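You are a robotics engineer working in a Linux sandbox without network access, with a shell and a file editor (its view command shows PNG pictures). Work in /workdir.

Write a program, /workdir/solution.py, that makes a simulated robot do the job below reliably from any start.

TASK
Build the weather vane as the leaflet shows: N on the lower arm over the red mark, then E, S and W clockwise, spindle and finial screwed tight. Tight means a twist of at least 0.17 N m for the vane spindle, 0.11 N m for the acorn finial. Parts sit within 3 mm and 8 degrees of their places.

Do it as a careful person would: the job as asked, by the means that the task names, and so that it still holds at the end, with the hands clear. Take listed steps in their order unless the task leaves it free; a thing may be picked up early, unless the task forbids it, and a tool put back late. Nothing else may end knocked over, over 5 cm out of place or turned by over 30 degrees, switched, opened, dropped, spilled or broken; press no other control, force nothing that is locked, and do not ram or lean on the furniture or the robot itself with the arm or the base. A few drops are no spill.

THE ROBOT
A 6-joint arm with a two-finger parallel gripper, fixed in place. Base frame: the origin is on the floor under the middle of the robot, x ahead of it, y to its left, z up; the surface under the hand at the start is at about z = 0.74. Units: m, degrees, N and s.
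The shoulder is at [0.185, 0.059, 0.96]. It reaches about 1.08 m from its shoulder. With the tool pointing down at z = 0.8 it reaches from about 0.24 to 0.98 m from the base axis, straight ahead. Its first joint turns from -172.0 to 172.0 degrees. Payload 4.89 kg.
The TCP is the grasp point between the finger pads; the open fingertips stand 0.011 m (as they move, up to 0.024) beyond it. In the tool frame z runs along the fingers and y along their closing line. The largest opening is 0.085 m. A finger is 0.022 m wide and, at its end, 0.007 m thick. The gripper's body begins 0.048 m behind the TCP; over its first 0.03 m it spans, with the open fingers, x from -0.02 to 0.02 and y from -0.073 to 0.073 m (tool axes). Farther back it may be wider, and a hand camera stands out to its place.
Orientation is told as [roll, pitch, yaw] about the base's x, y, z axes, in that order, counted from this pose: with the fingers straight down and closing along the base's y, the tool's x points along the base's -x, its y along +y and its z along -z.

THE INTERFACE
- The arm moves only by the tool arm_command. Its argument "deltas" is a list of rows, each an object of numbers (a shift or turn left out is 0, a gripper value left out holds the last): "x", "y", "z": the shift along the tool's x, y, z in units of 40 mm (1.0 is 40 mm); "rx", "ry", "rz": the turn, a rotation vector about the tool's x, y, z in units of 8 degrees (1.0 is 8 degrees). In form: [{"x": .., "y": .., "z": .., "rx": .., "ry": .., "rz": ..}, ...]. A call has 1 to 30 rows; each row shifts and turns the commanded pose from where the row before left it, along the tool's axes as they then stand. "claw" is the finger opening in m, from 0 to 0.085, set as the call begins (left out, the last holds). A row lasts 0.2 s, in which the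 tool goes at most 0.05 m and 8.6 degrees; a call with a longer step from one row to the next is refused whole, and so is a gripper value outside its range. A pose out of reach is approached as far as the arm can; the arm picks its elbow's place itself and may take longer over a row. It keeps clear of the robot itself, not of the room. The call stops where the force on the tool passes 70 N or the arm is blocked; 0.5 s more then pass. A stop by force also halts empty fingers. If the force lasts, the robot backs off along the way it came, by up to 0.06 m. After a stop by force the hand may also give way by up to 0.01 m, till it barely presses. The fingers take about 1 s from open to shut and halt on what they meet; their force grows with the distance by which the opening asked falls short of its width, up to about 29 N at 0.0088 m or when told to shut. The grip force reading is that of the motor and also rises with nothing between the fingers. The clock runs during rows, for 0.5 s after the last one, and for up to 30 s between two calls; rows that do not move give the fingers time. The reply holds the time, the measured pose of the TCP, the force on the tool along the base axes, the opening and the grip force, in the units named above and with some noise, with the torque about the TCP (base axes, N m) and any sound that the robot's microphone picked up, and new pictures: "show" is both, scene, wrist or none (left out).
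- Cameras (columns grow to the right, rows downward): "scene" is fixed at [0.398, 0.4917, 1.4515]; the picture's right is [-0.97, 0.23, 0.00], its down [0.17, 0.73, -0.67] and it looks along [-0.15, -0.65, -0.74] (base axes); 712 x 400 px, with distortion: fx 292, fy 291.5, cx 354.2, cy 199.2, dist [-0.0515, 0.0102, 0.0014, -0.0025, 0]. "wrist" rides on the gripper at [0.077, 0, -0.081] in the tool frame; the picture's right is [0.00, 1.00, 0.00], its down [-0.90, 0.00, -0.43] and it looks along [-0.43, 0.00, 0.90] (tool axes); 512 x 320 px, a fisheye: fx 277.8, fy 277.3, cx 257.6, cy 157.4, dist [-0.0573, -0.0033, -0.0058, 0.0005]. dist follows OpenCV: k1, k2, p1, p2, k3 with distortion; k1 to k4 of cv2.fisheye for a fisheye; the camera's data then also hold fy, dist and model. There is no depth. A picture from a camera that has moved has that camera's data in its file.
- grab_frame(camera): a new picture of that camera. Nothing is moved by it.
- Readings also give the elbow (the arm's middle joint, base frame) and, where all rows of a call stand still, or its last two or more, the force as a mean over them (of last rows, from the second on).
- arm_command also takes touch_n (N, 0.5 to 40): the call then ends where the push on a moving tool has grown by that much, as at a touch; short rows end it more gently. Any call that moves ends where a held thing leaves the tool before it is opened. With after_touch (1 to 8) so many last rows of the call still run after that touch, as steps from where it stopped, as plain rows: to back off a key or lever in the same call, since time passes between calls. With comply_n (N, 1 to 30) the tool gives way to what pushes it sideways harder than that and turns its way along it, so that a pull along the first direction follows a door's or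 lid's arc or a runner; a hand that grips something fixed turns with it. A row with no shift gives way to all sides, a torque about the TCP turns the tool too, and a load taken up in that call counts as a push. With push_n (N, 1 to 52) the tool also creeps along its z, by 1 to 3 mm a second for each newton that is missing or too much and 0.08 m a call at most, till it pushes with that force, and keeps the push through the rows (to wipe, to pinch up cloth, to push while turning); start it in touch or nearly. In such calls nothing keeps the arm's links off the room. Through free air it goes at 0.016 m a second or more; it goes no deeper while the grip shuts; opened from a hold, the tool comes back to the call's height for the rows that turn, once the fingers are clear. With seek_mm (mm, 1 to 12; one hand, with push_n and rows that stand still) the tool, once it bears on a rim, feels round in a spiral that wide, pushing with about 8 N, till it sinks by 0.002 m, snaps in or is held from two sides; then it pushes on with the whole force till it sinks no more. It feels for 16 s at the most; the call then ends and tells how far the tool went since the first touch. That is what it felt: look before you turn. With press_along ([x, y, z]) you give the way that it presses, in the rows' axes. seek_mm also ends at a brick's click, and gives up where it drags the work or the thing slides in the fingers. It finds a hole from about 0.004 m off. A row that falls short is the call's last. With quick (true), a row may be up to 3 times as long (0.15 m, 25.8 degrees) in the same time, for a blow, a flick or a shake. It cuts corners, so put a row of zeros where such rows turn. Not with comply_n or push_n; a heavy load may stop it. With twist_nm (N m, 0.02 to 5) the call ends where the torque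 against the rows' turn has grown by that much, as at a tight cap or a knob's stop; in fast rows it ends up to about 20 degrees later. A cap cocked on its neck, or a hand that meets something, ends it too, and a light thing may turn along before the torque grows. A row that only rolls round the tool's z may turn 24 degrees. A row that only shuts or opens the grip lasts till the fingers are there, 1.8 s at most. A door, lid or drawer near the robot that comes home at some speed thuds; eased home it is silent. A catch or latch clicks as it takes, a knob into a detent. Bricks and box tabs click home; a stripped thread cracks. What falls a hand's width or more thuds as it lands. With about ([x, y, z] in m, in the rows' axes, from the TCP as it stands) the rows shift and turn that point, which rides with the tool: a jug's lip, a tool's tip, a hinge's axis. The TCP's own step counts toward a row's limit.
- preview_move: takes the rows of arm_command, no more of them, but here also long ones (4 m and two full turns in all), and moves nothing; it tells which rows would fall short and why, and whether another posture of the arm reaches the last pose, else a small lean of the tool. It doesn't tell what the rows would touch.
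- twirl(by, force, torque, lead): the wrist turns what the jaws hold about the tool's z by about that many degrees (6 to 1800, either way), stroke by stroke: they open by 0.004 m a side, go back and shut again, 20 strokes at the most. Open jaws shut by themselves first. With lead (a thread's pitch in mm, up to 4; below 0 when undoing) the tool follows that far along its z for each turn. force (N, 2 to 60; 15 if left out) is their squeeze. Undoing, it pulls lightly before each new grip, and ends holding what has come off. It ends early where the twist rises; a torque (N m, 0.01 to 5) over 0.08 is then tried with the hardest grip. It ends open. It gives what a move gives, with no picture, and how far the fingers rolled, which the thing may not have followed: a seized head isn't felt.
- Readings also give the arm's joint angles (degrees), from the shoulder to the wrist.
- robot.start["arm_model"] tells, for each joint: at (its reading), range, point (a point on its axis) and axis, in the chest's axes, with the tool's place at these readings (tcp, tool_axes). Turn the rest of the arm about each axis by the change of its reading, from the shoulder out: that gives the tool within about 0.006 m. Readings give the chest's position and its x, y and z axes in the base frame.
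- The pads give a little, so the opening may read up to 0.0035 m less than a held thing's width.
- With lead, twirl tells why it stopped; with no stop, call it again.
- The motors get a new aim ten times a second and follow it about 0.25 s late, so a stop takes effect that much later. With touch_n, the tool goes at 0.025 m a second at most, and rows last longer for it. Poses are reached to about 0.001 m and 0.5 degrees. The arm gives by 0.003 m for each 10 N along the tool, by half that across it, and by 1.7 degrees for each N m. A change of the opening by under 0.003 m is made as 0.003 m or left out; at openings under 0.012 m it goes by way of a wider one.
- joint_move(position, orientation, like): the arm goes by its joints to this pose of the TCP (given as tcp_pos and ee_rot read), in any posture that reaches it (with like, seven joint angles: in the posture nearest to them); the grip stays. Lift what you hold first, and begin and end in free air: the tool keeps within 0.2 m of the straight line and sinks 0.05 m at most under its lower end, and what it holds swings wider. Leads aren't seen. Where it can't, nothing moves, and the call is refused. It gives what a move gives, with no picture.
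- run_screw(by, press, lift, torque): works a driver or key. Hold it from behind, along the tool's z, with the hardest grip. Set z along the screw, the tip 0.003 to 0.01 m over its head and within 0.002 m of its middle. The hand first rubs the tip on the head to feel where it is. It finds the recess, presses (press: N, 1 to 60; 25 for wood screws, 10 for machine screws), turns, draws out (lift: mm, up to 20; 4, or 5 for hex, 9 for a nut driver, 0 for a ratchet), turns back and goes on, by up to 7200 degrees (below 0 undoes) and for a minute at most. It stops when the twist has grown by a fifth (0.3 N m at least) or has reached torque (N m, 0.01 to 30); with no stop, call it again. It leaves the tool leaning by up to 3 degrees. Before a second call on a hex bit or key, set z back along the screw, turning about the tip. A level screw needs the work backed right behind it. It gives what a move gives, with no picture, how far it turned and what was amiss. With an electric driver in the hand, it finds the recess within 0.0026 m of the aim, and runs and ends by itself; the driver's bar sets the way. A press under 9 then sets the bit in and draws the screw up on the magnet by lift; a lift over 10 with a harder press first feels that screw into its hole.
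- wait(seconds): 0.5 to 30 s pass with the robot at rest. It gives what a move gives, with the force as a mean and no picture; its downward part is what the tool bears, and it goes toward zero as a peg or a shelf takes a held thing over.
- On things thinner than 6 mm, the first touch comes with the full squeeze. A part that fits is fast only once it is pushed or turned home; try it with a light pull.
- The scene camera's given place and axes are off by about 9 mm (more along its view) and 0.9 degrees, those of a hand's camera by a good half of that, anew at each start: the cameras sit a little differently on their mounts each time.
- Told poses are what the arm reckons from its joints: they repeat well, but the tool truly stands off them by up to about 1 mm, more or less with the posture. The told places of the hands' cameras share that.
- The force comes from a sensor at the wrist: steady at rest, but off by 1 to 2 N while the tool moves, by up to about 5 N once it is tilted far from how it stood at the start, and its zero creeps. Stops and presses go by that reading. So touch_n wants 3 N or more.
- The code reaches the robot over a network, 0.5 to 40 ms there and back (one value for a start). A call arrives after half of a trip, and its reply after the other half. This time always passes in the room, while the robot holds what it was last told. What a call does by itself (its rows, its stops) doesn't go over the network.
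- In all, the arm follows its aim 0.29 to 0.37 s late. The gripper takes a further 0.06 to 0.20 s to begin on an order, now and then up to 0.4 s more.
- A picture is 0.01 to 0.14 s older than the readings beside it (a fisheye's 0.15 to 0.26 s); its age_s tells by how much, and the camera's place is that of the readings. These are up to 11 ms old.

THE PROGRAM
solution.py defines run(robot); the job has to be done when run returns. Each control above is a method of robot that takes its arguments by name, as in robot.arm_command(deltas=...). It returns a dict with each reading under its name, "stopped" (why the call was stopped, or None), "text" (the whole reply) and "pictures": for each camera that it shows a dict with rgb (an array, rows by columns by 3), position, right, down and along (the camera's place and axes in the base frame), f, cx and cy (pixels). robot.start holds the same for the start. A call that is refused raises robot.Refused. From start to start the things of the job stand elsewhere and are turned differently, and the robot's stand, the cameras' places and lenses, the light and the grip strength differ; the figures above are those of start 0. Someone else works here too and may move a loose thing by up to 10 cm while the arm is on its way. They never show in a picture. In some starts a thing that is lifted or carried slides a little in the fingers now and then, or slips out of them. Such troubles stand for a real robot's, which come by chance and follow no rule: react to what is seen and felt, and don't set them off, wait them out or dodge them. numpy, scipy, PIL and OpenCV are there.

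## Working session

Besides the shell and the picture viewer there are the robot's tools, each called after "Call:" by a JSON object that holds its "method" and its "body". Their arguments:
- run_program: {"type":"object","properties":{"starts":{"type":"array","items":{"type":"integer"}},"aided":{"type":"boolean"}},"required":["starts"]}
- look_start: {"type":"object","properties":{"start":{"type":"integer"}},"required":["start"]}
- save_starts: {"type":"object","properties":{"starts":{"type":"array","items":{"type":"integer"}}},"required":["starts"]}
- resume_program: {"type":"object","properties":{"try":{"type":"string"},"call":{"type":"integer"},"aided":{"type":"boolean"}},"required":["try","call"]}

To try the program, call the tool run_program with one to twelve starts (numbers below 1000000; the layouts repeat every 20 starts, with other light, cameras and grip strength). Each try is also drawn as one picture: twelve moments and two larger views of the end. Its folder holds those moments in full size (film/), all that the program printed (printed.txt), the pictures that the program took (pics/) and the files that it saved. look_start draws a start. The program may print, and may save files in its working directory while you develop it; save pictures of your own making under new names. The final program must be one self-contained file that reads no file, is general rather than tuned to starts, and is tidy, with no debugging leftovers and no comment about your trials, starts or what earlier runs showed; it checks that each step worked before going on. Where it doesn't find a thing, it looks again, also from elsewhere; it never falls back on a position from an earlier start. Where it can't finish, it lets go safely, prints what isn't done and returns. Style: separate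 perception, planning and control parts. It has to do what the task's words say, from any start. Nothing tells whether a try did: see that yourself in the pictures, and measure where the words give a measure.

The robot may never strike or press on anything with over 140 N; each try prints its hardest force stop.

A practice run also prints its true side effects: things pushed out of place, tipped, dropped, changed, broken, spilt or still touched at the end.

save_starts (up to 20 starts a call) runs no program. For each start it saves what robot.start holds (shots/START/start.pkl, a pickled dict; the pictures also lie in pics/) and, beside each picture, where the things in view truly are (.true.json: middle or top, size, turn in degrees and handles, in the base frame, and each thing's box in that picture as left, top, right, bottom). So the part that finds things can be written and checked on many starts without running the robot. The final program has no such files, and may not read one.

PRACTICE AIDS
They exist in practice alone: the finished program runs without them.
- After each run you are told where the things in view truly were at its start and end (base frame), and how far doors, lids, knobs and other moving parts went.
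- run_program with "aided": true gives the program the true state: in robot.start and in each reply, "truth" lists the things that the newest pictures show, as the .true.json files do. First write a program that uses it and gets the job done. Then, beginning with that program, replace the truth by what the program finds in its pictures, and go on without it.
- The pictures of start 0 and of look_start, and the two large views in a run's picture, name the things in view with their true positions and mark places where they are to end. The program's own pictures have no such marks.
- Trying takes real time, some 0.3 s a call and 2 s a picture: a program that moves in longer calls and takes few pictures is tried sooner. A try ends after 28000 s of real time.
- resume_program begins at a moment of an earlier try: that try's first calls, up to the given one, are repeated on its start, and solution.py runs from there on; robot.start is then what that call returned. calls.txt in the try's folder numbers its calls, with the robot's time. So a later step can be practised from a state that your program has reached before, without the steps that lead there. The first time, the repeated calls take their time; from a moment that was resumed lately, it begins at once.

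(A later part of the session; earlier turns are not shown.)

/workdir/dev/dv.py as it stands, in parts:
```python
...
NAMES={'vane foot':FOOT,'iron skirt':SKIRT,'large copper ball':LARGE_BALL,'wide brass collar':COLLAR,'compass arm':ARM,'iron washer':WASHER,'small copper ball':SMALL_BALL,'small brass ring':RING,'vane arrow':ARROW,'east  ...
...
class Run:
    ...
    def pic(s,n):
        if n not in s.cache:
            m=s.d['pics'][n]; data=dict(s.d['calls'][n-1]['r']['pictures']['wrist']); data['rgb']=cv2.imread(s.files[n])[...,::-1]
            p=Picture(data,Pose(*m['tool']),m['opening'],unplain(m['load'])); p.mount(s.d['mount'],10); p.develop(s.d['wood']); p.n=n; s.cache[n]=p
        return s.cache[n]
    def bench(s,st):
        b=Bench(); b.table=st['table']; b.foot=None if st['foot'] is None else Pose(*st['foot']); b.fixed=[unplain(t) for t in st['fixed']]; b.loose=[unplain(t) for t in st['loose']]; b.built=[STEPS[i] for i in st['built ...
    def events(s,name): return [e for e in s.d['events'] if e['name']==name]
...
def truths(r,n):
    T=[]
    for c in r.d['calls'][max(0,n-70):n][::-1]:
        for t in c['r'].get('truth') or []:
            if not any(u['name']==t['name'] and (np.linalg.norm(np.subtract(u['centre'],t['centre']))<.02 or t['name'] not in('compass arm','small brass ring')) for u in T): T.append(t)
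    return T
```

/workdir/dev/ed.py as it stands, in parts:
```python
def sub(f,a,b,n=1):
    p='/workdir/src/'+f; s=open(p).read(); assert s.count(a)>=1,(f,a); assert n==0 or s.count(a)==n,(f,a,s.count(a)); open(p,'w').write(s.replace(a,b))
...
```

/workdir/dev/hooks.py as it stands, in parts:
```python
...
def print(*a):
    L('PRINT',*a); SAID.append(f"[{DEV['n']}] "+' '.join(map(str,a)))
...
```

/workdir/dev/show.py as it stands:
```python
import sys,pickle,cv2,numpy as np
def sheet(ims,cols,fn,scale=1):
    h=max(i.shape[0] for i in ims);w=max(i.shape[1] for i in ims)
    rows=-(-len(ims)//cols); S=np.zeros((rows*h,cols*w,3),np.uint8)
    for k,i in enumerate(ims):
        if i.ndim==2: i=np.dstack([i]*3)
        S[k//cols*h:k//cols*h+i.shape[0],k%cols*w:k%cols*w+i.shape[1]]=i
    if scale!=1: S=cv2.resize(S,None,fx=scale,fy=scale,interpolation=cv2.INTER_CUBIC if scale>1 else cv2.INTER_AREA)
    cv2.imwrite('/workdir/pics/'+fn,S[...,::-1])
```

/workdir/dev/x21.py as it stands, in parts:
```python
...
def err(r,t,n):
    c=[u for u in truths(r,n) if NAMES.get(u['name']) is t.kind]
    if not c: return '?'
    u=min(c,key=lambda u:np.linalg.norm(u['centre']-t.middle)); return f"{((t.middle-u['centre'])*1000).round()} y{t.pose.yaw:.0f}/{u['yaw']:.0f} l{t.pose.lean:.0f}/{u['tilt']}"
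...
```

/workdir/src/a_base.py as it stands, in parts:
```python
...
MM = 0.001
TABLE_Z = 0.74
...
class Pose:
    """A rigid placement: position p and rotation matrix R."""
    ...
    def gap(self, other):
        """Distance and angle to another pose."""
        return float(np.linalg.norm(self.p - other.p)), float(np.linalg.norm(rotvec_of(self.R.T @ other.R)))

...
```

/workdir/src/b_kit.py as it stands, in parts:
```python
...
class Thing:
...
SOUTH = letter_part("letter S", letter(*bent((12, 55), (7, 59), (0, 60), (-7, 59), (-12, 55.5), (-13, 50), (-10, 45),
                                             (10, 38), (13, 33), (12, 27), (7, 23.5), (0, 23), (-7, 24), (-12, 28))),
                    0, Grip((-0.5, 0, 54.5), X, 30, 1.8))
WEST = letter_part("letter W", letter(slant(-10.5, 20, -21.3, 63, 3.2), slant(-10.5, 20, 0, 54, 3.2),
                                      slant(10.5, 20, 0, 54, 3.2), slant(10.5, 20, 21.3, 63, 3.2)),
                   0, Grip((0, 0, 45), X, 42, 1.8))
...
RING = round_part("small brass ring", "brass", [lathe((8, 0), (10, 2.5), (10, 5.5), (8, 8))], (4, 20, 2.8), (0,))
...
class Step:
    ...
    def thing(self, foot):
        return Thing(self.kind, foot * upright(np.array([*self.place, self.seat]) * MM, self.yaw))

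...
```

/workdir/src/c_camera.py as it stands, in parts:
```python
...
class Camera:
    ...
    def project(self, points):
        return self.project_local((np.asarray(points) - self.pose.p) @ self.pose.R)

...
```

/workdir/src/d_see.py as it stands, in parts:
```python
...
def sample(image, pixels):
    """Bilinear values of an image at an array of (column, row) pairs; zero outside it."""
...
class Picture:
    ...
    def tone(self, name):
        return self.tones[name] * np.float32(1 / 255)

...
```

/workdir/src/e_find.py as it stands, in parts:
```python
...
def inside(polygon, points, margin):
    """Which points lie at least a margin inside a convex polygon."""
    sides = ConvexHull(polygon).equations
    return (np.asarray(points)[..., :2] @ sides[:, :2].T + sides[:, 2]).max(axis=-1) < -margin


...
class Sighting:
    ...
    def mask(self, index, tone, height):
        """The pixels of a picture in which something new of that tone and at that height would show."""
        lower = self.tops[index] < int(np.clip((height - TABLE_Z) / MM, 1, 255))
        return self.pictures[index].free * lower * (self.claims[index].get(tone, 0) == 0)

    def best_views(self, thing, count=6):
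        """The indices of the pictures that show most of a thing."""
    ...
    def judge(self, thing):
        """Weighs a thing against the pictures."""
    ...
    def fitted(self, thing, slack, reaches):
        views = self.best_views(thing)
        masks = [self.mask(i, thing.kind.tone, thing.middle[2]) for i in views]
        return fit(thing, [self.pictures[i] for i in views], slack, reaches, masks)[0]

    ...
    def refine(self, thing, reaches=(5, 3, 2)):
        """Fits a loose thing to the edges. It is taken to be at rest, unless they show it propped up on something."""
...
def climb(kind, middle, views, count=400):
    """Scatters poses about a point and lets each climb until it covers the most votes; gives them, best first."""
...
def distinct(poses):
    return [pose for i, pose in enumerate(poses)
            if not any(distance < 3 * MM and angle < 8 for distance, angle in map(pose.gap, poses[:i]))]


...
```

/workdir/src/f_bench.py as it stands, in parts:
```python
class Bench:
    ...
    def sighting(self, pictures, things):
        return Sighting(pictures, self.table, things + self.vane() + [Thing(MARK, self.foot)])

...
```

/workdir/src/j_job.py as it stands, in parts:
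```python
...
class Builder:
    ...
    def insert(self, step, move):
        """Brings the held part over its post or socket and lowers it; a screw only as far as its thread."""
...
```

```bash
cd /workdir && cat dev/x21.py dev/x22.py dev/dv.py dev/hooks.py dev/inject.py dev/lg.sh; ls runs | tail -30; df -h . | tail -1
```

```text
from dv import *
def err(r,t,n):
    c=[u for u in truths(r,n) if NAMES.get(u['name']) is t.kind]
    if not c: return '?'
    u=min(c,key=lambda u:np.linalg.norm(u['centre']-t.middle)); return f"{((t.middle-u['centre'])*1000).round()} y{t.pose.yaw:.0f}/{u['yaw']:.0f} l{t.pose.lean:.0f}/{u['tilt']}"
if __name__=='__main__':
  ims=[]
  for name,kind,n0 in (('024_start18',SOUTH,394),('024_start9',WEST,454),('024_start8',SPINDLE,296)):
    r=Run(name)
    for e in [e for e in r.events('update') if e['n']>n0][:4]:
        t0=time.time(); b,P=r.update(e); f=[t for t in b.loose if t.kind is kind]
        print(name,e['n'],len(P),[(err(r,t,e['n']),b.sighting(P,[x for x in b.loose+b.fixed if x is not t]).judge(t).support.round(2)) for t in f],[k.name for k in b.missing()],round(time.time()-t0,1))
from x21 import *
for name,kind,n0 in (('024_start18',SOUTH,394),('024_start9',WEST,454)):
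    r=Run(name)
    for e in [e for e in r.events('update') if e['n']>n0][:3]:
        b=r.bench(e['state']); P=[r.pic(n) for n in e['args'][0]]; S=b.sighting(P,[t for t in b.fixed+b.loose if t.kind is not kind])
        t0=time.time(); G=S.tumbled(kind,e['args'][1]); t0=time.time()-t0
        G=sorted([(S.judge(g),g) for g in G],key=lambda p:-p[0].merit)
        print(name,e['n'],len(P),len(G),round(t0,1))
        for v,g in G[:3]: print('   ',err(r,g,e['n']),f'm{v.merit*1e4:.1f} s{v.support:.2f} c{v.contrast:.2f}')
        u=[u for u in truths(r,e['n']) if NAMES.get(u['name']) is kind][0]
        for s in (1,-1):
            R=turn(UP*u['yaw'])@turn(X*s*u['tilt']); g=Thing(kind,Pose(u['centre']-R@kind.middle,R)); g=S.fitted(g,(.01,)*3+(15,)*3,(5,3,3,2)); v=S.judge(g)
            print('  T',err(r,g,e['n']),f'm{v.merit*1e4:.1f} s{v.support:.2f} c{v.contrast:.2f}')
import sys,pickle,glob,time,os
sys.path.insert(0,'/workdir/dev')
from show import sheet
for f in sorted(glob.glob('/workdir/src/[a-z]_*.py')): exec(compile(open(f).read(),f,'exec'))
np.set_printoptions(precision=2,suppress=True,linewidth=170)
def pose_of(o): return Pose(o['tcp_pos'],Rotation.from_euler('xyz',o['ee_rot'],degrees=True).as_matrix()@FINGERS_DOWN)
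def pics_of(L,err=np.zeros(6),margin=18,wood=None):
    P=[Picture(l['pic'],pose_of(l['o']),l['o']['width']) for l in L]
    for p in P: p.mount(err,margin)
    if wood is None: wood=wood_colour(P[5:10] if len(P)>10 else P)
    for p in P: p.develop(wood)
    return P
def overlay(p,things,k=2,gam=0.7,mask=True):
    im=cv2.resize(np.uint8(255*(p.rgb/255)**gam),None,fx=k,fy=k,interpolation=cv2.INTER_CUBIC)
    if mask:
        c,_=cv2.findContours(cv2.resize(np.uint8(p.free),None,fx=k,fy=k,interpolation=cv2.INTER_NEAREST),cv2.RETR_LIST,cv2.CHAIN_APPROX_NONE); cv2.drawContours(im,c,-1,(255,0,255),1)
    for t in things:
        if not p.faces(t): continue
        for _,uv in contours(p.camera,t.kind.pieces,t.pose):
            cv2.polylines(im,[np.int32(((uv+0.5)*k-0.5)*16)],False,(0,255,255),1,cv2.LINE_AA,4)
    return im

def grid(im,m,step=0.01):
    im=np.ascontiguousarray(np.uint8(np.clip(im,0,255)))
    k=int(round(step/m.cell))
    im[::k,::k]=(0,255,255); im[1::k*5,::k*5]=(255,0,0);im[::k*5,1::k*5]=(255,0,0)
    return im
NAMES={'vane foot':FOOT,'iron skirt':SKIRT,'large copper ball':LARGE_BALL,'wide brass collar':COLLAR,'compass arm':ARM,'iron washer':WASHER,'small copper ball':SMALL_BALL,'small brass ring':RING,'vane arrow':ARROW,'east letter':EAST,'north letter':NORTH,'west letter':WEST,'south letter':SOUTH,'vane spindle':SPINDLE,'acorn finial':FINIAL}
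PARTS=[SKIRT,LARGE_BALL,COLLAR,ARM,ARM,WASHER,SPINDLE,*LETTERS,SMALL_BALL,RING,ARROW,RING,FINIAL]
def compare(found,truth):
    out=[]
    for t in found:
        c=[u for u in truth if NAMES.get(u['name']) is t.kind]
        if not c: out.append(f"{t.kind.name[-6:]}:?f{getattr(t,'fill',0):.2f}"); continue
        u=min(c,key=lambda u:np.linalg.norm(u['centre']-t.middle)); e=(t.middle-u['centre'])*1000
        y=wrap(t.pose.yaw-u['yaw']); y=0 if t.kind.round and t.pose.lean<20 else (wrap(2*y)/2 if t.kind in(ARM,WEST) else y)
        bad=np.abs(e).max()>3 or abs(y)>4 or abs(t.pose.lean-u['tilt'])>4
        out.append((f"**{t.kind.name}:{e.round(0)} y{y:.0f} l{t.pose.lean:.0f}/{u['tilt']}" if bad else f"{t.kind.name[-6:]}:{np.abs(e).max():.1f}")+f" f{getattr(t,'fill',0):.2f}")
    return ' | '.join(out)
KINDS={k.name:k for k in PARTS+[FOOT,LEAFLET,*FIXTURES]}
def unplain(t): return None if t is None else Thing(KINDS[t[0]],Pose(t[1],t[2]))
class Run:
    def __init__(s,name):
        s.dir=glob.glob(f'/workdir/runs/{name}*')[0] if not os.path.isdir(f'/workdir/runs/{name}') else f'/workdir/runs/{name}'
        s.d=pickle.load(open(s.dir+'/log.pkl','rb')); s.cache={}
        s.files=dict(zip(sorted(s.d['pics']),sorted(glob.glob(s.dir+'/pics/*_wrist.png'),key=lambda f:int(os.path.basename(f).split('_')[0]))[-len(s.d['pics']):]))
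    def pic(s,n):
        if n not in s.cache:
            m=s.d['pics'][n]; data=dict(s.d['calls'][n-1]['r']['pictures']['wrist']); data['rgb']=cv2.imread(s.files[n])[...,::-1]
            p=Picture(data,Pose(*m['tool']),m['opening'],unplain(m['load'])); p.mount(s.d['mount'],10); p.develop(s.d['wood']); p.n=n; s.cache[n]=p
        return s.cache[n]
    def bench(s,st):
        b=Bench(); b.table=st['table']; b.foot=None if st['foot'] is None else Pose(*st['foot']); b.fixed=[unplain(t) for t in st['fixed']]; b.loose=[unplain(t) for t in st['loose']]; b.built=[STEPS[i] for i in st['built']]; b.facing=st['facing']; return b
    def events(s,name): return [e for e in s.d['events'] if e['name']==name]
    def truth(s,n=None):
        T={}
        for c in s.d['calls'][:n]:
            for t in c['r'].get('truth') or []: T[(t['name'],tuple(np.round(t['centre'],2)))]=t
        return list(T.values())
    def update(s,e):
        b=s.bench(e['state']); P=[s.pic(n) for n in e['args'][0]]
        D=[t for t in b.loose+b.fixed if len(e['args'])>2 and any(t.kind.name==u[0] and np.allclose(t.pose.p,u[1]) for u in e['args'][2])]
        b.update(P,e['args'][1],D); return b,P
def crop(a,uv,r=40,k=3):
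    a=np.pad(a,((r,r),(r,r))+((0,0),)*(a.ndim-2)); u,v=np.int32(np.clip(uv,0,(511,319))); return np.uint8(np.clip(cv2.resize(a[v:v+2*r,u:u+2*r],None,fx=k,fy=k,interpolation=cv2.INTER_CUBIC),0,255))
def zoom(p,c,things=(),r=40,k=4,tones=True):
    uv=p.camera.project(np.array(c)); im=overlay(p,things,k=k); u,v=np.int32(np.clip(uv,0,(511,319)))
    im=np.pad(im,((r*k,r*k),(r*k,r*k),(0,0)))[v*k:(v+2*r)*k,u*k:(u+2*r)*k]
    return [im]+[crop(np.dstack([p.tone('brass')+p.tone('copper')*.5,p.tone('pale'),p.tone('iron')])*255,uv,r,k)]*tones

def truths(r,n):
    T=[]
    for c in r.d['calls'][max(0,n-70):n][::-1]:
        for t in c['r'].get('truth') or []:
            if not any(u['name']==t['name'] and (np.linalg.norm(np.subtract(u['centre'],t['centre']))<.02 or t['name'] not in('compass arm','small brass ring')) for u in T): T.append(t)
    return T


# ---- development only ----
import pickle, time, sys, traceback, builtins
NAMES={'vane foot':FOOT,'iron skirt':SKIRT,'large copper ball':LARGE_BALL,'wide brass collar':COLLAR,'compass arm':ARM,'iron washer':WASHER,'small copper ball':SMALL_BALL,'small brass ring':RING,'vane arrow':ARROW,'east letter':EAST,'north letter':NORTH,'west letter':WEST,'south letter':SOUTH,'vane spindle':SPINDLE,'acorn finial':FINIAL}
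DEV=dict(calls=[],events=[],n=0,truth=[],depth=0,t0=time.time())
LOGF=open('log.txt','w')
def L(*a):
    c=DEV['calls'][-1]['r']['clock'] if DEV['calls'] else 0
    LOGF.write(f"{DEV['n']:4d} {c:6.0f} "+'  '*DEV['depth']+' '.join(map(str,a))+'\n'); LOGF.flush()
SAID=[]
def print(*a):
    L('PRINT',*a); SAID.append(f"[{DEV['n']}] "+' '.join(map(str,a)))
class Rec:
    def __init__(s,r): s.r=r; s.start=r.start; s.Refused=r.Refused
    def __getattr__(s,name):
        def f(**k):
            if time.time()-DEV['t0']>DEV.get('cap',4200) or len(SAID)>DEV.get('most',7): raise RuntimeError('cap')
            o=getattr(s.r,name)(**k); DEV['n']+=1
            r={a:b for a,b in o.items() if a not in('pictures','text','chest axes','chest position')}
            r['pictures']={c:{a:b for a,b in p.items() if a!='rgb'} for c,p in o.get('pictures',{}).items()}
            DEV['calls'].append(dict(name=name,k={a:(b if a!='deltas' else len(b)) for a,b in k.items()},r=r))
            if o.get('truth'): DEV['truth']=o['truth']
            if o.get('sound'): L('SOUND',o['sound'])
            ex=[l for l in o['text'].split('\n') if not l.startswith(('clock','tcp_pos','ee_rot','contact_force','mean force','ft_torque','width','grasp_force','joint','elbow','chest'))and l.strip()]
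            if (ex and 'show' not in k) or 'push_n' in k or k.get('claw')==0: L('.',name,{a:b for a,b in k.items() if a not in('deltas','press_along')},o['tcp_pos'],'w',o['width'],'F',o['contact_force'],' | '.join(ex)[:200])
            return o
        return f
def short(x):
    if isinstance(x,Thing):
        s=f"{x.kind.name}@{np.round((x.middle-(0,0,TABLE_Z))*1000).astype(int).tolist()}y{x.pose.yaw:.0f}l{x.pose.lean:.0f}"
        c=[u for u in DEV['truth'] if NAMES.get(u['name']) is x.kind]
        if c:
            u=min(c,key=lambda u:np.linalg.norm(u['centre']-x.middle)); s+=f"<err{np.round((x.middle-u['centre'])*1000,1).tolist()} y{u['yaw']:.0f} l{u['tilt']}>"
        return s
    if isinstance(x,Pose): return f"P{np.round(x.p*1000,1).tolist()}y{x.yaw:.1f}l{x.lean:.0f}"
    if isinstance(x,Step): return x.kind.name
    if isinstance(x,Kind): return x.name
    if isinstance(x,Grasp): return f"G({short(x.tool)} w{x.width*1000:.0f}/{x.opening*1000:.0f} c{x.cost:.1f})"
    if isinstance(x,Move): return f"M({short(x.grasp)} -> {short(x.goal)} s{x.short*1000:.0f})"
    if isinstance(x,Picture): return f"pic{x.n}"
    if isinstance(x,Verdict): return f"V(v{x.in_view:.2f} c{x.contrast:.2f} s{x.support:.2f})"
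    if isinstance(x,(list,tuple)): return '['+' '.join(map(short,x))+']'
    if isinstance(x,np.ndarray): return str(np.round(x,3).tolist()) if x.size<8 else '..'
    if isinstance(x,float): return f'{x:.4g}'
    if isinstance(x,(Space,Bench)): return ''
    return str(x)
def plain(t): return None if t is None else (t.kind.name,t.pose.p,t.pose.R)
def state(b): return dict(table=b.table,foot=None if b.foot is None else (b.foot.p,b.foot.R),fixed=[plain(t) for t in b.fixed],loose=[plain(t) for t in b.loose],built=[STEPS.index(s) for s in b.built],facing=b.facing)
def trace(cls,name,enter=False,keep=False,after=None):
    f=getattr(cls,name)
    def g(self,*a,**k):
        t=time.time()
        if keep:
            DEV['events'].append(dict(name=name,n=DEV['n'],state=state(DEV['b'].bench),args=[[p.n for p in x] if isinstance(x,list) and x and isinstance(x[0],Picture) else x.n if isinstance(x,Picture) else plain(x) if isinstance(x,Thing) else STEPS.index(x) if isinstance(x,Step) else [plain(y) if isinstance(y,Thing) else y for y in x] if isinstance(x,list) else None if isinstance(x,(Space,Grasp,Move,Kind,Pose)) else x for x in a]))
        if enter: L(name,*map(short,a)); DEV['depth']+=1
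        try: r=f(self,*a,**k)
        finally:
            if enter: DEV['depth']-=1
        if not enter: L(name,*[short(x)[:150] for x in a],'=>',short(r),after(self) if after else '',f'({time.time()-t:.1f}s)')
        return r
    setattr(cls,name,g)
_pic=Hand.picture
PICS={}
def _picture(self):
    p=_pic(self); p.n=DEV['n']; PICS[p.n]=dict(tool=(p.tool.p,p.tool.R),opening=p.opening,load=plain(p.load)); return p
Hand.picture=_picture
for n in ('complete','set_aside','pick','insert','put_down','screw','tighten','recover','clear_the_way','reseat','put_back','point_north','drag','wrench'): trace(Builder,n,True,n in('complete','set_aside'))
for n in ('survey','look_around','relocate_foot','read_letters'): trace(Scout,n,True)
for n in ('examine',): trace(Scout,n)
for n in ('move_to_vane','on_vane'): trace(Builder,n)
for n in ('feel','twist'): trace(Hand,n,after=lambda h:short(h.pose)+str(h.reply['contact_force']))
for n in ('track_foot','find_foot'): trace(Bench,n,keep=True,after=lambda b:short(b.vane()[:1]))
trace(Bench,'search_plate'); trace(Bench,'last_look',keep=True); trace(Bench,'seen_on_vane',keep=True)
trace(Bench,'update',keep=True,after=lambda b:'missing '+short(b.missing()))
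_search=Sighting.search
def _s(self,kinds,*a):
    r=_search(self,kinds,*a)
    for t in r: L('  found',short(t))
    return r
Sighting.search=_s
_way=Planner.way
def _w(self,a,b,space,opening,load=None):
    r=_way(self,a,b,space,opening,load)
    m=min(space.room(t,opening,load=load) for t in r[::2])
    if m<0.003: L('TIGHT WAY',round(m*1000,1),short(a),short(b))
    return r
Planner.way=_w
_cal=calibrate
def calibrate(*a):
    r=_cal(*a); L('calibrate',short(r)); return r
_init=Builder.__init__
def _i(self,r): _init(self,r); DEV['b']=self
Builder.__init__=_i
_run=run
def run(robot):
    try: _run(Rec(robot))
    except Exception: L(traceback.format_exc()); builtins.print(traceback.format_exc()[-300:] if 'RuntimeError' not in traceback.format_exc() else 'cap')
    b=DEV['b']
    pickle.dump(dict(calls=DEV['calls'],events=DEV['events'],pics=PICS,mount=b.scout.mount_error,wood=b.scout.wood,end=state(b.bench),start={k:v for k,v in robot.start.items() if k!='pictures'}),open('log.pkl','wb'))
    builtins.print(f"built {len(b.bench.built)} calls {DEV['n']} pics {len(PICS)} {time.time()-DEV['t0']:.0f}s; "+' / '.join(SAID)[:400])


# ---- development only: my own drops, to practise the recovery ----
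INJ=dict(rows=0,left=None,plan=None,step=None,load=None)
_complete=Builder.complete
def _c(self,step):
    INJ['step']=STEPS.index(step); return _complete(self,step)
Builder.complete=_c
_getattr=Rec.__getattr__
def _ga(s,name):
    f=_getattr(s,name)
    if name!='arm_command': return f
    def g(**k):
        if INJ['plan'] is None:
            rng=np.random.default_rng(int(abs(sum(s.start['tcp_pos']))*1e5)+int(s.start['pictures']['wrist']['rgb'].sum())%1000)
            INJ['plan']={int(i):int(rng.integers(4,42)) for i in rng.choice(16,DEV.get('drops',5),replace=False)}; L('DROPS',INJ['plan'])
        h=DEV['b'].hand
        if h.load is not None and INJ['step'] in INJ['plan'] and 'push_n' not in k and 'show' not in k and 'about' not in k:
            n=len(k['deltas']); due=INJ['plan'][INJ['step']]
            if n>=due:
                del INJ['plan'][INJ['step']]
                o=f(**{**k,'deltas':k['deltas'][:max(due,1)]})
                L('INJECT DROP',h.load.kind.name,o['tcp_pos'])
                f(deltas=[{}],claw=min(0.085,o['width']+0.014)); return f(deltas=[{}],claw=0.0)
            INJ['plan'][INJ['step']]-=n
        return f(**k)
    return g
Rec.__getattr__=_ga
DEV['most']=16
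#!/bin/bash
# lg.sh run from to : compact log
awk -v a=${2:-0} -v b=${3:-99999} '$1>=a && $1<=b' /workdir/runs/$1/log.txt | grep -v -E "^ *[0-9]+ +[0-9]+ +(update|examine|move_to_vane .*=> M|\. arm_command \{'touch_n)" | sed -E 's/ +/ /g; s/\([0-9.]+s\)//; s/; the commanded pose.*//; s/arm_command //; s/stopped in row [0-9]+: //' | cut -c1-${4:-190}
020_start3
020_start6
020_start7
020_start8
020_start9
021_start12
021_start13
021_start14
021_start15
021_start16
021_start17
021_start18
021_start19
022_start16
023_start13
023_start14
023_start15
023_start18
023_start3
023_start4
023_start5
023_start7
024_start0
024_start1
024_start10
024_start18
024_start2
024_start6
024_start8
024_start9
/dev/vda        252G  4.0G   78G   5% /
```

```bash
cd /workdir/dev && export OMP_NUM_THREADS=1 && time python x22.py; time python x21.py
```

```text
024_start18 402 3 0 1.4
  T [  1.  -3. -16.] y-55/-49 l33/49 m4.7 s0.36 c0.74
  T [-2. -3.  1.] y-49/-49 l39/49 m12.9 s0.94 c0.86
024_start18 406 2 0 0.9
  T [-2. -2. -0.] y-45/-49 l34/49 m0.8 s0.27 c0.42
  T [-2. -1.  1.] y-49/-49 l42/49 m8.7 s0.96 c0.93
024_start18 412 3 0 1.3
  T [  1.  -3. -21.] y-67/-49 l33/49 m6.2 s0.46 c0.76
  T [-1. -2.  1.] y-50/-49 l41/49 m13.7 s0.97 c0.88
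024_start9 462 3 0 1.4
  T [-0. -1.  0.] y-135/-135 l1/0 m4.2 s0.81 c0.56
  T [-0. -1.  0.] y-135/-135 l1/0 m4.2 s0.81 c0.56
024_start9 468 3 0 1.0
  T [1. 0. 2.] y-136/-135 l2/0 m2.7 s0.92 c0.39
  T [1. 0. 2.] y-136/-135 l2/0 m2.7 s0.92 c0.39
024_start9 474 3 0 1.0
  T [-0. -0.  1.] y-135/-135 l1/0 m1.6 s0.66 c0.44
  T [-0. -0.  1.] y-135/-135 l1/0 m1.6 s0.66 c0.44
024_start18 402 3 [] ['letter S'] 2.4
024_start18 406 2 [('[ 3. -1. -8.] y-49/-49 l91/49', np.float64(0.61))] [] 1.3
024_start18 412 3 [('[  4.  -1. -13.] y-46/-49 l89/49', np.float64(0.56))] [] 1.8
024_start18 416 2 [('[ 3. -1. -9.] y-49/-49 l93/49', np.float64(0.63))] [] 1.3
024_start9 462 3 [] ['letter W'] 1.4
024_start9 468 3 [] ['letter W'] 1.3
024_start9 474 3 [] ['letter W'] 1.4
024_start9 506 16 [('[-0. -0.  0.] y-136/-135 l0/0', np.float64(0.82))] [] 8.7
024_start8 304 3 [('[-235.  -96.  -53.] y-99/-112 l90/0', np.float64(0.56))] [] 0.4
024_start8 308 2 [] ['spindle'] 0.2
024_start8 314 3 [] ['spindle'] 0.3
024_start8 320 3 [('[-185. -132.  -49.] y3/-112 l93/0', np.float64(0.63))] [] 1.0
real	0m8.383s
user	0m8.141s
sys	0m0.256s

real	0m21.824s
user	0m21.825s
sys	0m0.813s
```

```bash
cd /workdir/dev && export OMP_NUM_THREADS=1 && cat > x23.py <<'EOF'
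from x21 import *
import dv
for name,kind,n0 in (('024_start18',SOUTH,394),('024_start9',WEST,454)):
    r=Run(name)
    for e in [e for e in r.events('update') if e['n']>n0][:3]:
        b=r.bench(e['state']); P=[r.pic(n) for n in e['args'][0]]; S=b.sighting(P,[t for t in b.fixed+b.loose if t.kind is not kind])
        self=S; corners=e['args'][1]
        votes = [cv2.GaussianBlur(self.mask(i, kind.tone, TABLE_Z + 0.25) * (p.tone(kind.tone) - 0.5), (0, 0), 1) for i, p in enumerate(self.pictures)]
        (x0, y0), (x1, y1) = np.min(corners, axis=0), np.max(corners, axis=0)
        grid = np.mgrid[x0:x1:0.006, y0:y1:0.006, TABLE_Z + 0.003:TABLE_Z + 0.2:0.006].reshape(3, -1).T
        grid = grid[inside(self.table, grid, 0.0)]
        grid = grid[sum(sample(vote, p.camera.project(grid)) for vote, p in zip(votes, self.pictures)) > 0.75]
        middle = grid[np.argmax(cKDTree(grid).query_ball_point(grid, 0.7 * kind.radius, return_length=True))]
        u=[u for u in truths(r,e['n']) if NAMES.get(u['name']) is kind][0]
        print(name,e['n'],len(grid),((middle-u['centre'])*1000).round())
        views = [(self.pictures[i].camera, votes[i]) for i in self.best_views(Thing(RING, Pose(middle)))]
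        for pose in distinct(climb(kind, middle, views)[:120])[:12]:
            g0=Thing(kind,pose); g=self.fitted(g0,(0.01,) * 3 + (20.0,) * 3, (5, 4, 3, 3, 2, 2)); g2=self.refine(g)
            print('   ',err(r,g0,e['n']),'|',err(r,g,e['n']),round(S.judge(g).support,2),'|',err(r,g2,e['n']),round(S.judge(g2).support,2))
EOF
python x23.py
```

```text
024_start18 402 222 [-1. -2. -2.]
    [-1. -3.  1.] y-49/-49 l59/49 | [-2. -3.  1.] y-50/-49 l39/49 0.93 | [-4. -2. 18.] y-50/-49 l0/49 0.29
    [-0. -3. -5.] y-46/-49 l58/49 | [-2. -3.  1.] y-50/-49 l39/49 0.94 | [-4. -2. 18.] y-50/-49 l0/49 0.29
    [ 1. -3. -3.] y-52/-49 l57/49 | [-2. -3.  1.] y-50/-49 l39/49 0.94 | [-4. -2. 18.] y-50/-49 l0/49 0.29
    [-1. -2. -2.] y-46/-49 l57/49 | [-2. -3.  1.] y-50/-49 l39/49 0.94 | [-4. -2. 18.] y-50/-49 l0/49 0.29
    [-1. -4.  6.] y-51/-49 l60/49 | [-0. -1.  0.] y-49/-49 l50/49 0.79 | [-3. -2. 18.] y-49/-49 l0/49 0.29
    [-1. -1. -0.] y-55/-49 l51/49 | [-2. -3.  1.] y-50/-49 l39/49 0.93 | [-4. -2. 18.] y-50/-49 l0/49 0.29
    [-1. -4.  1.] y-52/-49 l67/49 | [-2. -3.  1.] y-50/-49 l39/49 0.93 | [-4. -2. 18.] y-50/-49 l0/49 0.29
    [-2. -4.  7.] y-53/-49 l63/49 | [-0. -1.  0.] y-49/-49 l50/49 0.79 | [-4. -2. 18.] y-49/-49 l0/49 0.29
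    [ 1. -2. -3.] y-37/-49 l51/49 | [-2. -3.  1.] y-50/-49 l39/49 0.94 | [-4. -2. 18.] y-50/-49 l0/49 0.29
    [ 1. -1.  0.] y-41/-49 l47/49 | [-2. -3.  1.] y-50/-49 l39/49 0.93 | [-4. -2. 18.] y-50/-49 l0/49 0.29
    [-3. -2.  4.] y-52/-49 l62/49 | [-0. -1.  0.] y-49/-49 l50/49 0.79 | [-3. -2. 18.] y-49/-49 l0/49 0.29
    [-2. -2. -7.] y-52/-49 l60/49 | [-2. -3.  1.] y-50/-49 l39/49 0.94 | [-4. -2. 18.] y-50/-49 l0/49 0.29
024_start18 406 145 [ 7. -3. -2.]
    [-1. -2.  0.] y-51/-49 l56/49 | [-2. -1.  2.] y-50/-49 l42/49 0.94 | [-2. -2. 17.] y-53/-49 l0/49 0.07
    [-0. -1. -1.] y-44/-49 l52/49 | [-2. -1.  1.] y-49/-49 l42/49 0.95 | [-2. -1. 17.] y-52/-49 l0/49 0.06
    [-0. -2. -3.] y-45/-49 l57/49 | [-2. -1.  1.] y-50/-49 l42/49 0.95 | [-2. -2. 17.] y-53/-49 l0/49 0.08
    [-1. -3.  0.] y-41/-49 l60/49 | [-2. -1.  2.] y-50/-49 l42/49 0.94 | [-2. -2. 17.] y-53/-49 l0/49 0.07
    [-0. -1.  0.] y-55/-49 l60/49 | [-2. -1.  1.] y-50/-49 l42/49 0.96 | [-1. -1. 17.] y-52/-49 l0/49 0.07
    [-1. -2.  1.] y-37/-49 l63/49 | [-2. -1.  1.] y-50/-49 l42/49 0.94 | [-2. -2. 17.] y-53/-49 l0/49 0.08
    [-4. -2.  5.] y-49/-49 l61/49 | [-0. -1. -1.] y-48/-49 l50/49 0.78 | [-1. -1. 17.] y-49/-49 l0/49 0.08
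    [-3. -0.  1.] y-62/-49 l58/49 | [-2. -1.  2.] y-50/-49 l42/49 0.94 | [-2. -2. 17.] y-53/-49 l0/49 0.07
    [-4. -1.  5.] y-54/-49 l56/49 | [-0. -1. -1.] y-48/-49 l50/49 0.78 | [-1. -1. 17.] y-49/-49 l0/49 0.08
    [-2. -2.  3.] y-60/-49 l59/49 | [-0. -1. -1.] y-48/-49 l50/49 0.79 | [-1. -1. 17.] y-49/-49 l0/49 0.08
    [ 0. -2. -3.] y-63/-49 l54/49 | [-2. -1.  2.] y-50/-49 l42/49 0.94 | [-2. -2. 17.] y-53/-49 l0/49 0.07
    [-3. -0.  3.] y-61/-49 l60/49 | [-0. -1. -1.] y-48/-49 l50/49 0.78 | [-1. -1. 17.] y-49/-49 l0/49 0.08
024_start18 412 223 [-2. -1. -2.]
    [ 0. -2. -1.] y-47/-49 l53/49 | [-2. -2.  1.] y-50/-49 l41/49 0.97 | [-2. -1. 17.] y-51/-49 l0/49 0.29
    [ 0. -3.  1.] y-53/-49 l56/49 | [-2. -2.  1.] y-50/-49 l41/49 0.97 | [-2. -1. 17.] y-51/-49 l0/49 0.29
    [-1. -1. -2.] y-48/-49 l54/49 | [-2. -2.  1.] y-50/-49 l41/49 0.98 | [-2. -1. 17.] y-51/-49 l0/49 0.29
    [-2. -3.  3.] y-51/-49 l59/49 | [ 0. -1. -1.] y-47/-49 l48/49 0.89 | [-2. -1. 17.] y-50/-49 l0/49 0.29
    [-0. -3.  5.] y-54/-49 l56/49 | [ 0. -1. -1.] y-47/-49 l48/49 0.9 | [-2. -1. 17.] y-50/-49 l0/49 0.29
    [-1. -3. -1.] y-49/-49 l64/49 | [-2. -2.  1.] y-50/-49 l41/49 0.98 | [-2. -1. 17.] y-51/-49 l0/49 0.29
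    [-1. -4. -7.] y-46/-49 l61/49 | [-1. -2.  1.] y-50/-49 l41/49 0.98 | [-2. -1. 17.] y-51/-49 l0/49 0.29
    [-0. -2. -4.] y-54/-49 l59/49 | [-2. -2.  1.] y-50/-49 l41/49 0.97 | [-2. -1. 17.] y-51/-49 l0/49 0.3
    [-0. -5.  0.] y-45/-49 l66/49 | [-1. -2.  1.] y-50/-49 l41/49 0.97 | [-2. -1. 17.] y-51/-49 l0/49 0.29
    [-1. -4.  6.] y-43/-49 l62/49 | [ 0. -1. -1.] y-47/-49 l48/49 0.9 | [-2. -1. 17.] y-51/-49 l0/49 0.29
    [-2. -1. -1.] y-51/-49 l59/49 | [-2. -2.  1.] y-50/-49 l41/49 0.98 | [-2. -1. 17.] y-51/-49 l0/49 0.29
    [ 1. -5. -3.] y-51/-49 l57/49 | [-2. -2.  1.] y-50/-49 l41/49 0.97 | [-2. -1. 17.] y-51/-49 l0/49 0.29
024_start9 462 16 [-6. -6.  2.]
    [9. 9. 6.] y-33/-135 l91/0 | [8. 8. 2.] y-128/-135 l81/0 0.54 | [8. 8. 3.] y-127/-135 l80/0 0.53
    [ 1.  3. 19.] y56/-135 l51/0 | [ 1. -0. -4.] y44/-135 l69/0 0.56 | [ 0. -1. -6.] y44/-135 l70/0 0.57
    [ 6.  9. 26.] y7/-135 l98/0 | [8. 8. 4.] y-127/-135 l79/0 0.49 | [8. 8. 4.] y-129/-135 l78/0 0.51
    [ 3.  4. 16.] y-141/-135 l68/0 | [ 1. -0. -5.] y-132/-135 l71/0 0.59 | [-0. -1. -7.] y-133/-135 l67/0 0.58
    [ 2.  2. 10.] y56/-135 l45/0 | [ 1.  0. -9.] y44/-135 l44/0 0.6 | [  1.   0. -11.] y44/-135 l44/0 0.59
    [ 3.  3. 13.] y29/-135 l120/0 | [ 2.  2. -1.] y45/-135 l113/0 0.51 | [ 3.  2. -2.] y45/-135 l114/0 0.51
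    [3. 3. 7.] y77/-135 l95/0 | [ 2.  1. -4.] y-132/-135 l74/0 0.59 | [ 1. -0. -6.] y-133/-135 l71/0 0.58
    [ 5.  4. 11.] y-71/-135 l86/0 | [8. 8. 4.] y-130/-135 l77/0 0.51 | [9. 8. 2.] y-130/-135 l77/0 0.49
    [ 7.  7. 13.] y54/-135 l54/0 | [ 8.  8. -2.] y43/-135 l52/0 0.52 | [ 8.  8. -3.] y43/-135 l51/0 0.53
    [3. 3. 9.] y-69/-135 l86/0 | [ 0. -1. -5.] y-137/-135 l70/0 0.57 | [ 0. -1. -6.] y-137/-135 l70/0 0.57
    [ 3.  5. 25.] y48/-135 l107/0 | [9. 8. 1.] y39/-135 l100/0 0.54 | [ 9.  9. -2.] y38/-135 l100/0 0.55
    [ 2.  2. 11.] y21/-135 l109/0 | [2. 1. 1.] y46/-135 l111/0 0.5 | [ 2.  2. -1.] y45/-135 l114/0 0.5
024_start9 468 10 [-7. -4. 14.]
    [ 9. 17. 27.] y83/-135 l3/0 | [ 8.  7. 23.] y69/-135 l5/0 0.46 | [ 8.  7. 23.] y69/-135 l5/0 0.45
    [12. 20. 24.] y85/-135 l23/0 | [19. 19. 23.] y45/-135 l33/0 0.35 | [21. 23. 28.] y42/-135 l35/0 0.5
    [11. 16. 25.] y-96/-135 l11/0 | [ 3.  7. 22.] y-97/-135 l17/0 0.24 | [ 2.  7. 22.] y-96/-135 l18/0 0.2
    [ 7. 18. 29.] y-87/-135 l11/0 | [12. 12. 25.] y-112/-135 l3/0 0.4 | [ 8.  7. 23.] y-111/-135 l5/0 0.47
    [ 5. 11. 25.] y-98/-135 l3/0 | [ 8.  7. 23.] y-111/-135 l5/0 0.47 | [ 8.  7. 23.] y-111/-135 l5/0 0.47
    [-67.  -5.  64.] y-90/-135 l123/0 | [-66.  -6.  64.] y-90/-135 l129/0 0.08 | [-66.  -6.  64.] y-90/-135 l128/0 0.08
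    [ 8. 16. 20.] y85/-135 l137/0 | [18. 22. 21.] y60/-135 l139/0 0.33 | [19. 22. 21.] y53/-135 l139/0 0.4
    [ 1.  6. 22.] y-101/-135 l4/0 | [ 8.  7. 23.] y-111/-135 l5/0 0.45 | [ 8.  7. 23.] y-111/-135 l5/0 0.47
    [ 7. 17. 30.] y104/-135 l13/0 | [ 2. 17. 29.] y132/-135 l15/0 0.18 | [ 1. 15. 28.] y133/-135 l14/0 0.17
    [10. 17. 24.] y-100/-135 l130/0 | [ 9. 17. 17.] y-104/-135 l126/0 0.21 | [10. 18. 17.] y-104/-135 l127/0 0.19
    [ 8. 16. 18.] y94/-135 l12/0 | [11. 11. 22.] y64/-135 l17/0 0.34 | [13. 12. 19.] y48/-135 l28/0 0.32
    [ 3. 10. 25.] y-106/-135 l12/0 | [ 8.  8. 24.] y-128/-135 l23/0 0.45 | [ 8.  8. 24.] y-128/-135 l23/0 0.45
024_start9 474 8 [ 5.  8. 14.]
    [20. 24. 16.] y67/-135 l58/0 | [24. 24. 23.] y41/-135 l45/0 0.3 | [26. 23. 21.] y35/-135 l45/0 0.27
    [17. 23. 22.] y72/-135 l54/0 | [19. 18. 11.] y41/-135 l45/0 0.51 | [19. 18. 10.] y39/-135 l46/0 0.47
    [19. 23. 25.] y67/-135 l52/0 | [22. 19. 20.] y27/-135 l43/0 0.35 | [21. 18. 19.] y27/-135 l43/0 0.37
    [15. 18. 19.] y0/-135 l97/0 | [21. 20. 15.] y71/-135 l96/0 0.44 | [22. 20. 14.] y63/-135 l97/0 0.36
    [17. 22. 18.] y102/-135 l79/0 | [21. 20. 12.] y-127/-135 l97/0 0.43 | [21. 20. 12.] y-119/-135 l97/0 0.5
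    [21. 23. 11.] y69/-135 l53/0 | [19. 18.  8.] y40/-135 l43/0 0.53 | [19. 18.  6.] y39/-135 l43/0 0.52
    [21. 26. 20.] y-108/-135 l124/0 | [16. 29. 18.] y-100/-135 l127/0 0.17 | [16. 29. 18.] y-101/-135 l127/0 0.16
    [12. 15. 24.] y-107/-135 l71/0 | [14. 13.  5.] y-142/-135 l83/0 0.49 | [14. 13.  3.] y-143/-135 l79/0 0.51
    [14. 16. 14.] y-53/-135 l87/0 | [21. 20. 14.] y63/-135 l97/0 0.45 | [21. 20. 12.] y56/-135 l99/0 0.5
    [19. 24. 21.] y-118/-135 l127/0 | [23. 23. 16.] y-141/-135 l119/0 0.45 | [24. 23. 16.] y-141/-135 l119/0 0.44
    [16. 18. 15.] y-107/-135 l69/0 | [21. 20. 12.] y55/-135 l98/0 0.48 | [21. 20. 12.] y56/-135 l99/0 0.51
    [11. 15. 28.] y-109/-135 l78/0 | [13. 13.  5.] y-141/-135 l81/0 0.52 | [14. 13.  3.] y-142/-135 l79/0 0.51
```

```bash
cd /workdir && export OMP_NUM_THREADS=1 && python - <<'EOF'
import sys; sys.path.insert(0,'dev')
from ed import *
sub('src/e_find.py','''            if propped and np.median(abs(thing.cloud - level.cloud)[:, 2]) > 3 * MM \\
                    and thing.middle[2] > level.middle[2] - 8 * MM * (thing.pose.gap(level.pose)[1] > 15):
                return thing
''','''            steep = thing.pose.gap(level.pose)[1] > 15
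            possible = thing.bottom > TABLE_Z - 4 * MM if steep else thing.middle[2] > level.middle[2]
            if propped and possible and np.median(abs(thing.cloud - level.cloud)[:, 2]) > 3 * MM:
                return thing
''')
EOF
cat dev/ed.py; cd dev; python x21.py; cat x9.py x19.py
```

```text
def sub(f,a,b,n=1):
    p='/workdir/src/'+f; s=open(p).read(); assert s.count(a)>=1,(f,a); assert n==0 or s.count(a)==n,(f,a,s.count(a)); open(p,'w').write(s.replace(a,b))
def between(f,a,b,new):
    p='/workdir/src/'+f; s=open(p).read(); i=s.index(a); j=s.index(b,i+1) if b else len(s); open(p,'w').write(s[:i]+new+s[j:])
024_start18 402 3 [] ['letter S'] 2.2
024_start18 406 2 [('[ 3. -1. -8.] y-49/-49 l91/49', np.float64(0.61))] [] 1.2
024_start18 412 3 [('[  4.  -1. -13.] y-46/-49 l89/49', np.float64(0.56))] [] 1.8
024_start18 416 2 [('[ 3. -1. -9.] y-49/-49 l93/49', np.float64(0.63))] [] 1.2
024_start9 462 3 [] ['letter W'] 1.3
024_start9 468 3 [] ['letter W'] 1.2
024_start9 474 3 [] ['letter W'] 1.3
024_start9 506 16 [('[-0. -0.  0.] y-136/-135 l0/0', np.float64(0.82))] [] 7.5
024_start8 304 3 [('[-235.  -96.  -53.] y-99/-112 l90/0', np.float64(0.56))] [] 0.3
024_start8 308 2 [] ['spindle'] 0.2
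024_start8 314 3 [] ['spindle'] 0.3
024_start8 320 3 [('[-185. -132.  -49.] y3/-112 l93/0', np.float64(0.63))] [] 0.9
from dv import *
import sys
# replay the first survey of runs, list fixtures + errors
for name in sys.argv[1:]:
    r=Run(name); t=time.time()
    e=r.events('update')[0]
    b,P=r.update(e)
    T=r.truth(e['n'])
    old=r.events('update')[1]['state']
    print(name,f'{time.time()-t:.0f}s','missing',[k.name for k in b.missing()])
    S=b.sighting(P,[t for t in b.fixed if t.kind is LEAFLET])
    for f in b.fixed:
        if f.kind is LEAFLET: continue
        o=[unplain(u) for u in old['fixed'] if u[0]==f.kind.name]
        v=S.judge(f)
        print('   ',f.kind.name,(f.middle*1000).round(),round(f.pose.yaw),'old',(o[0].middle*1000).round() if o else None,f'c{v.contrast:.2f} s{v.support:.2f} m{v.merit*1e3:.1f}')
    print('   ',[x for x in compare(b.loose,T).split(' | ') if '**' in x or '?' in x])
from dv import *
# replay finial sightings
import collections
for d in sys.argv[1:]:
    r=Run(d); out=[]
    for e in r.events('update'):
        if len(e['args'])>2 and len(e['args'][2])==1 and e['args'][2][0][0]=='acorn finial':
            b,P=r.update(e); T=[t for t in truths(r,e['n']) if t['name']=='acorn finial' and any(t is u for c in r.d['calls'][e['n']-4:e['n']] for u in c['r'].get('truth') or [])]
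            f=[t for t in b.loose if t.kind is FINIAL]
            if not f: out.append('none'); continue
            f=f[0]; S=b.sighting(P,[t for t in b.fixed+b.loose if t is not f]); ms=[]
            for rest in (83,115):
                g=S.refine(Thing(FINIAL,FINIAL.resting(rest,f.middle,f.pose.yaw))); v=S.judge(g); ms.append(f'{g.pose.lean:.0f}:{v.merit*1e4:.1f}/{v.support:.2f}')
            out.append(f"{f.pose.lean:.0f}[{T[0]['tilt'] if T else '?'}] "+(' '.join(ms) if f.pose.lean>20 else ''))
    print(d,' | '.join(out))Traceback (most recent call last):
  File "<stdin>", line 3, in <module>
  File "/workdir/dev/ed.py", line 2, in sub
    p='/workdir/src/'+f; s=open(p).read(); assert s.count(a)>=1,(f,a); assert n==0 or s.count(a)==n,(f,a,s.count(a)); open(p,'w').write(s.replace(a,b))
                           ~~~~^^^
FileNotFoundError: [Errno 2] No such file or directory: '/workdir/src/src/e_find.py'
```

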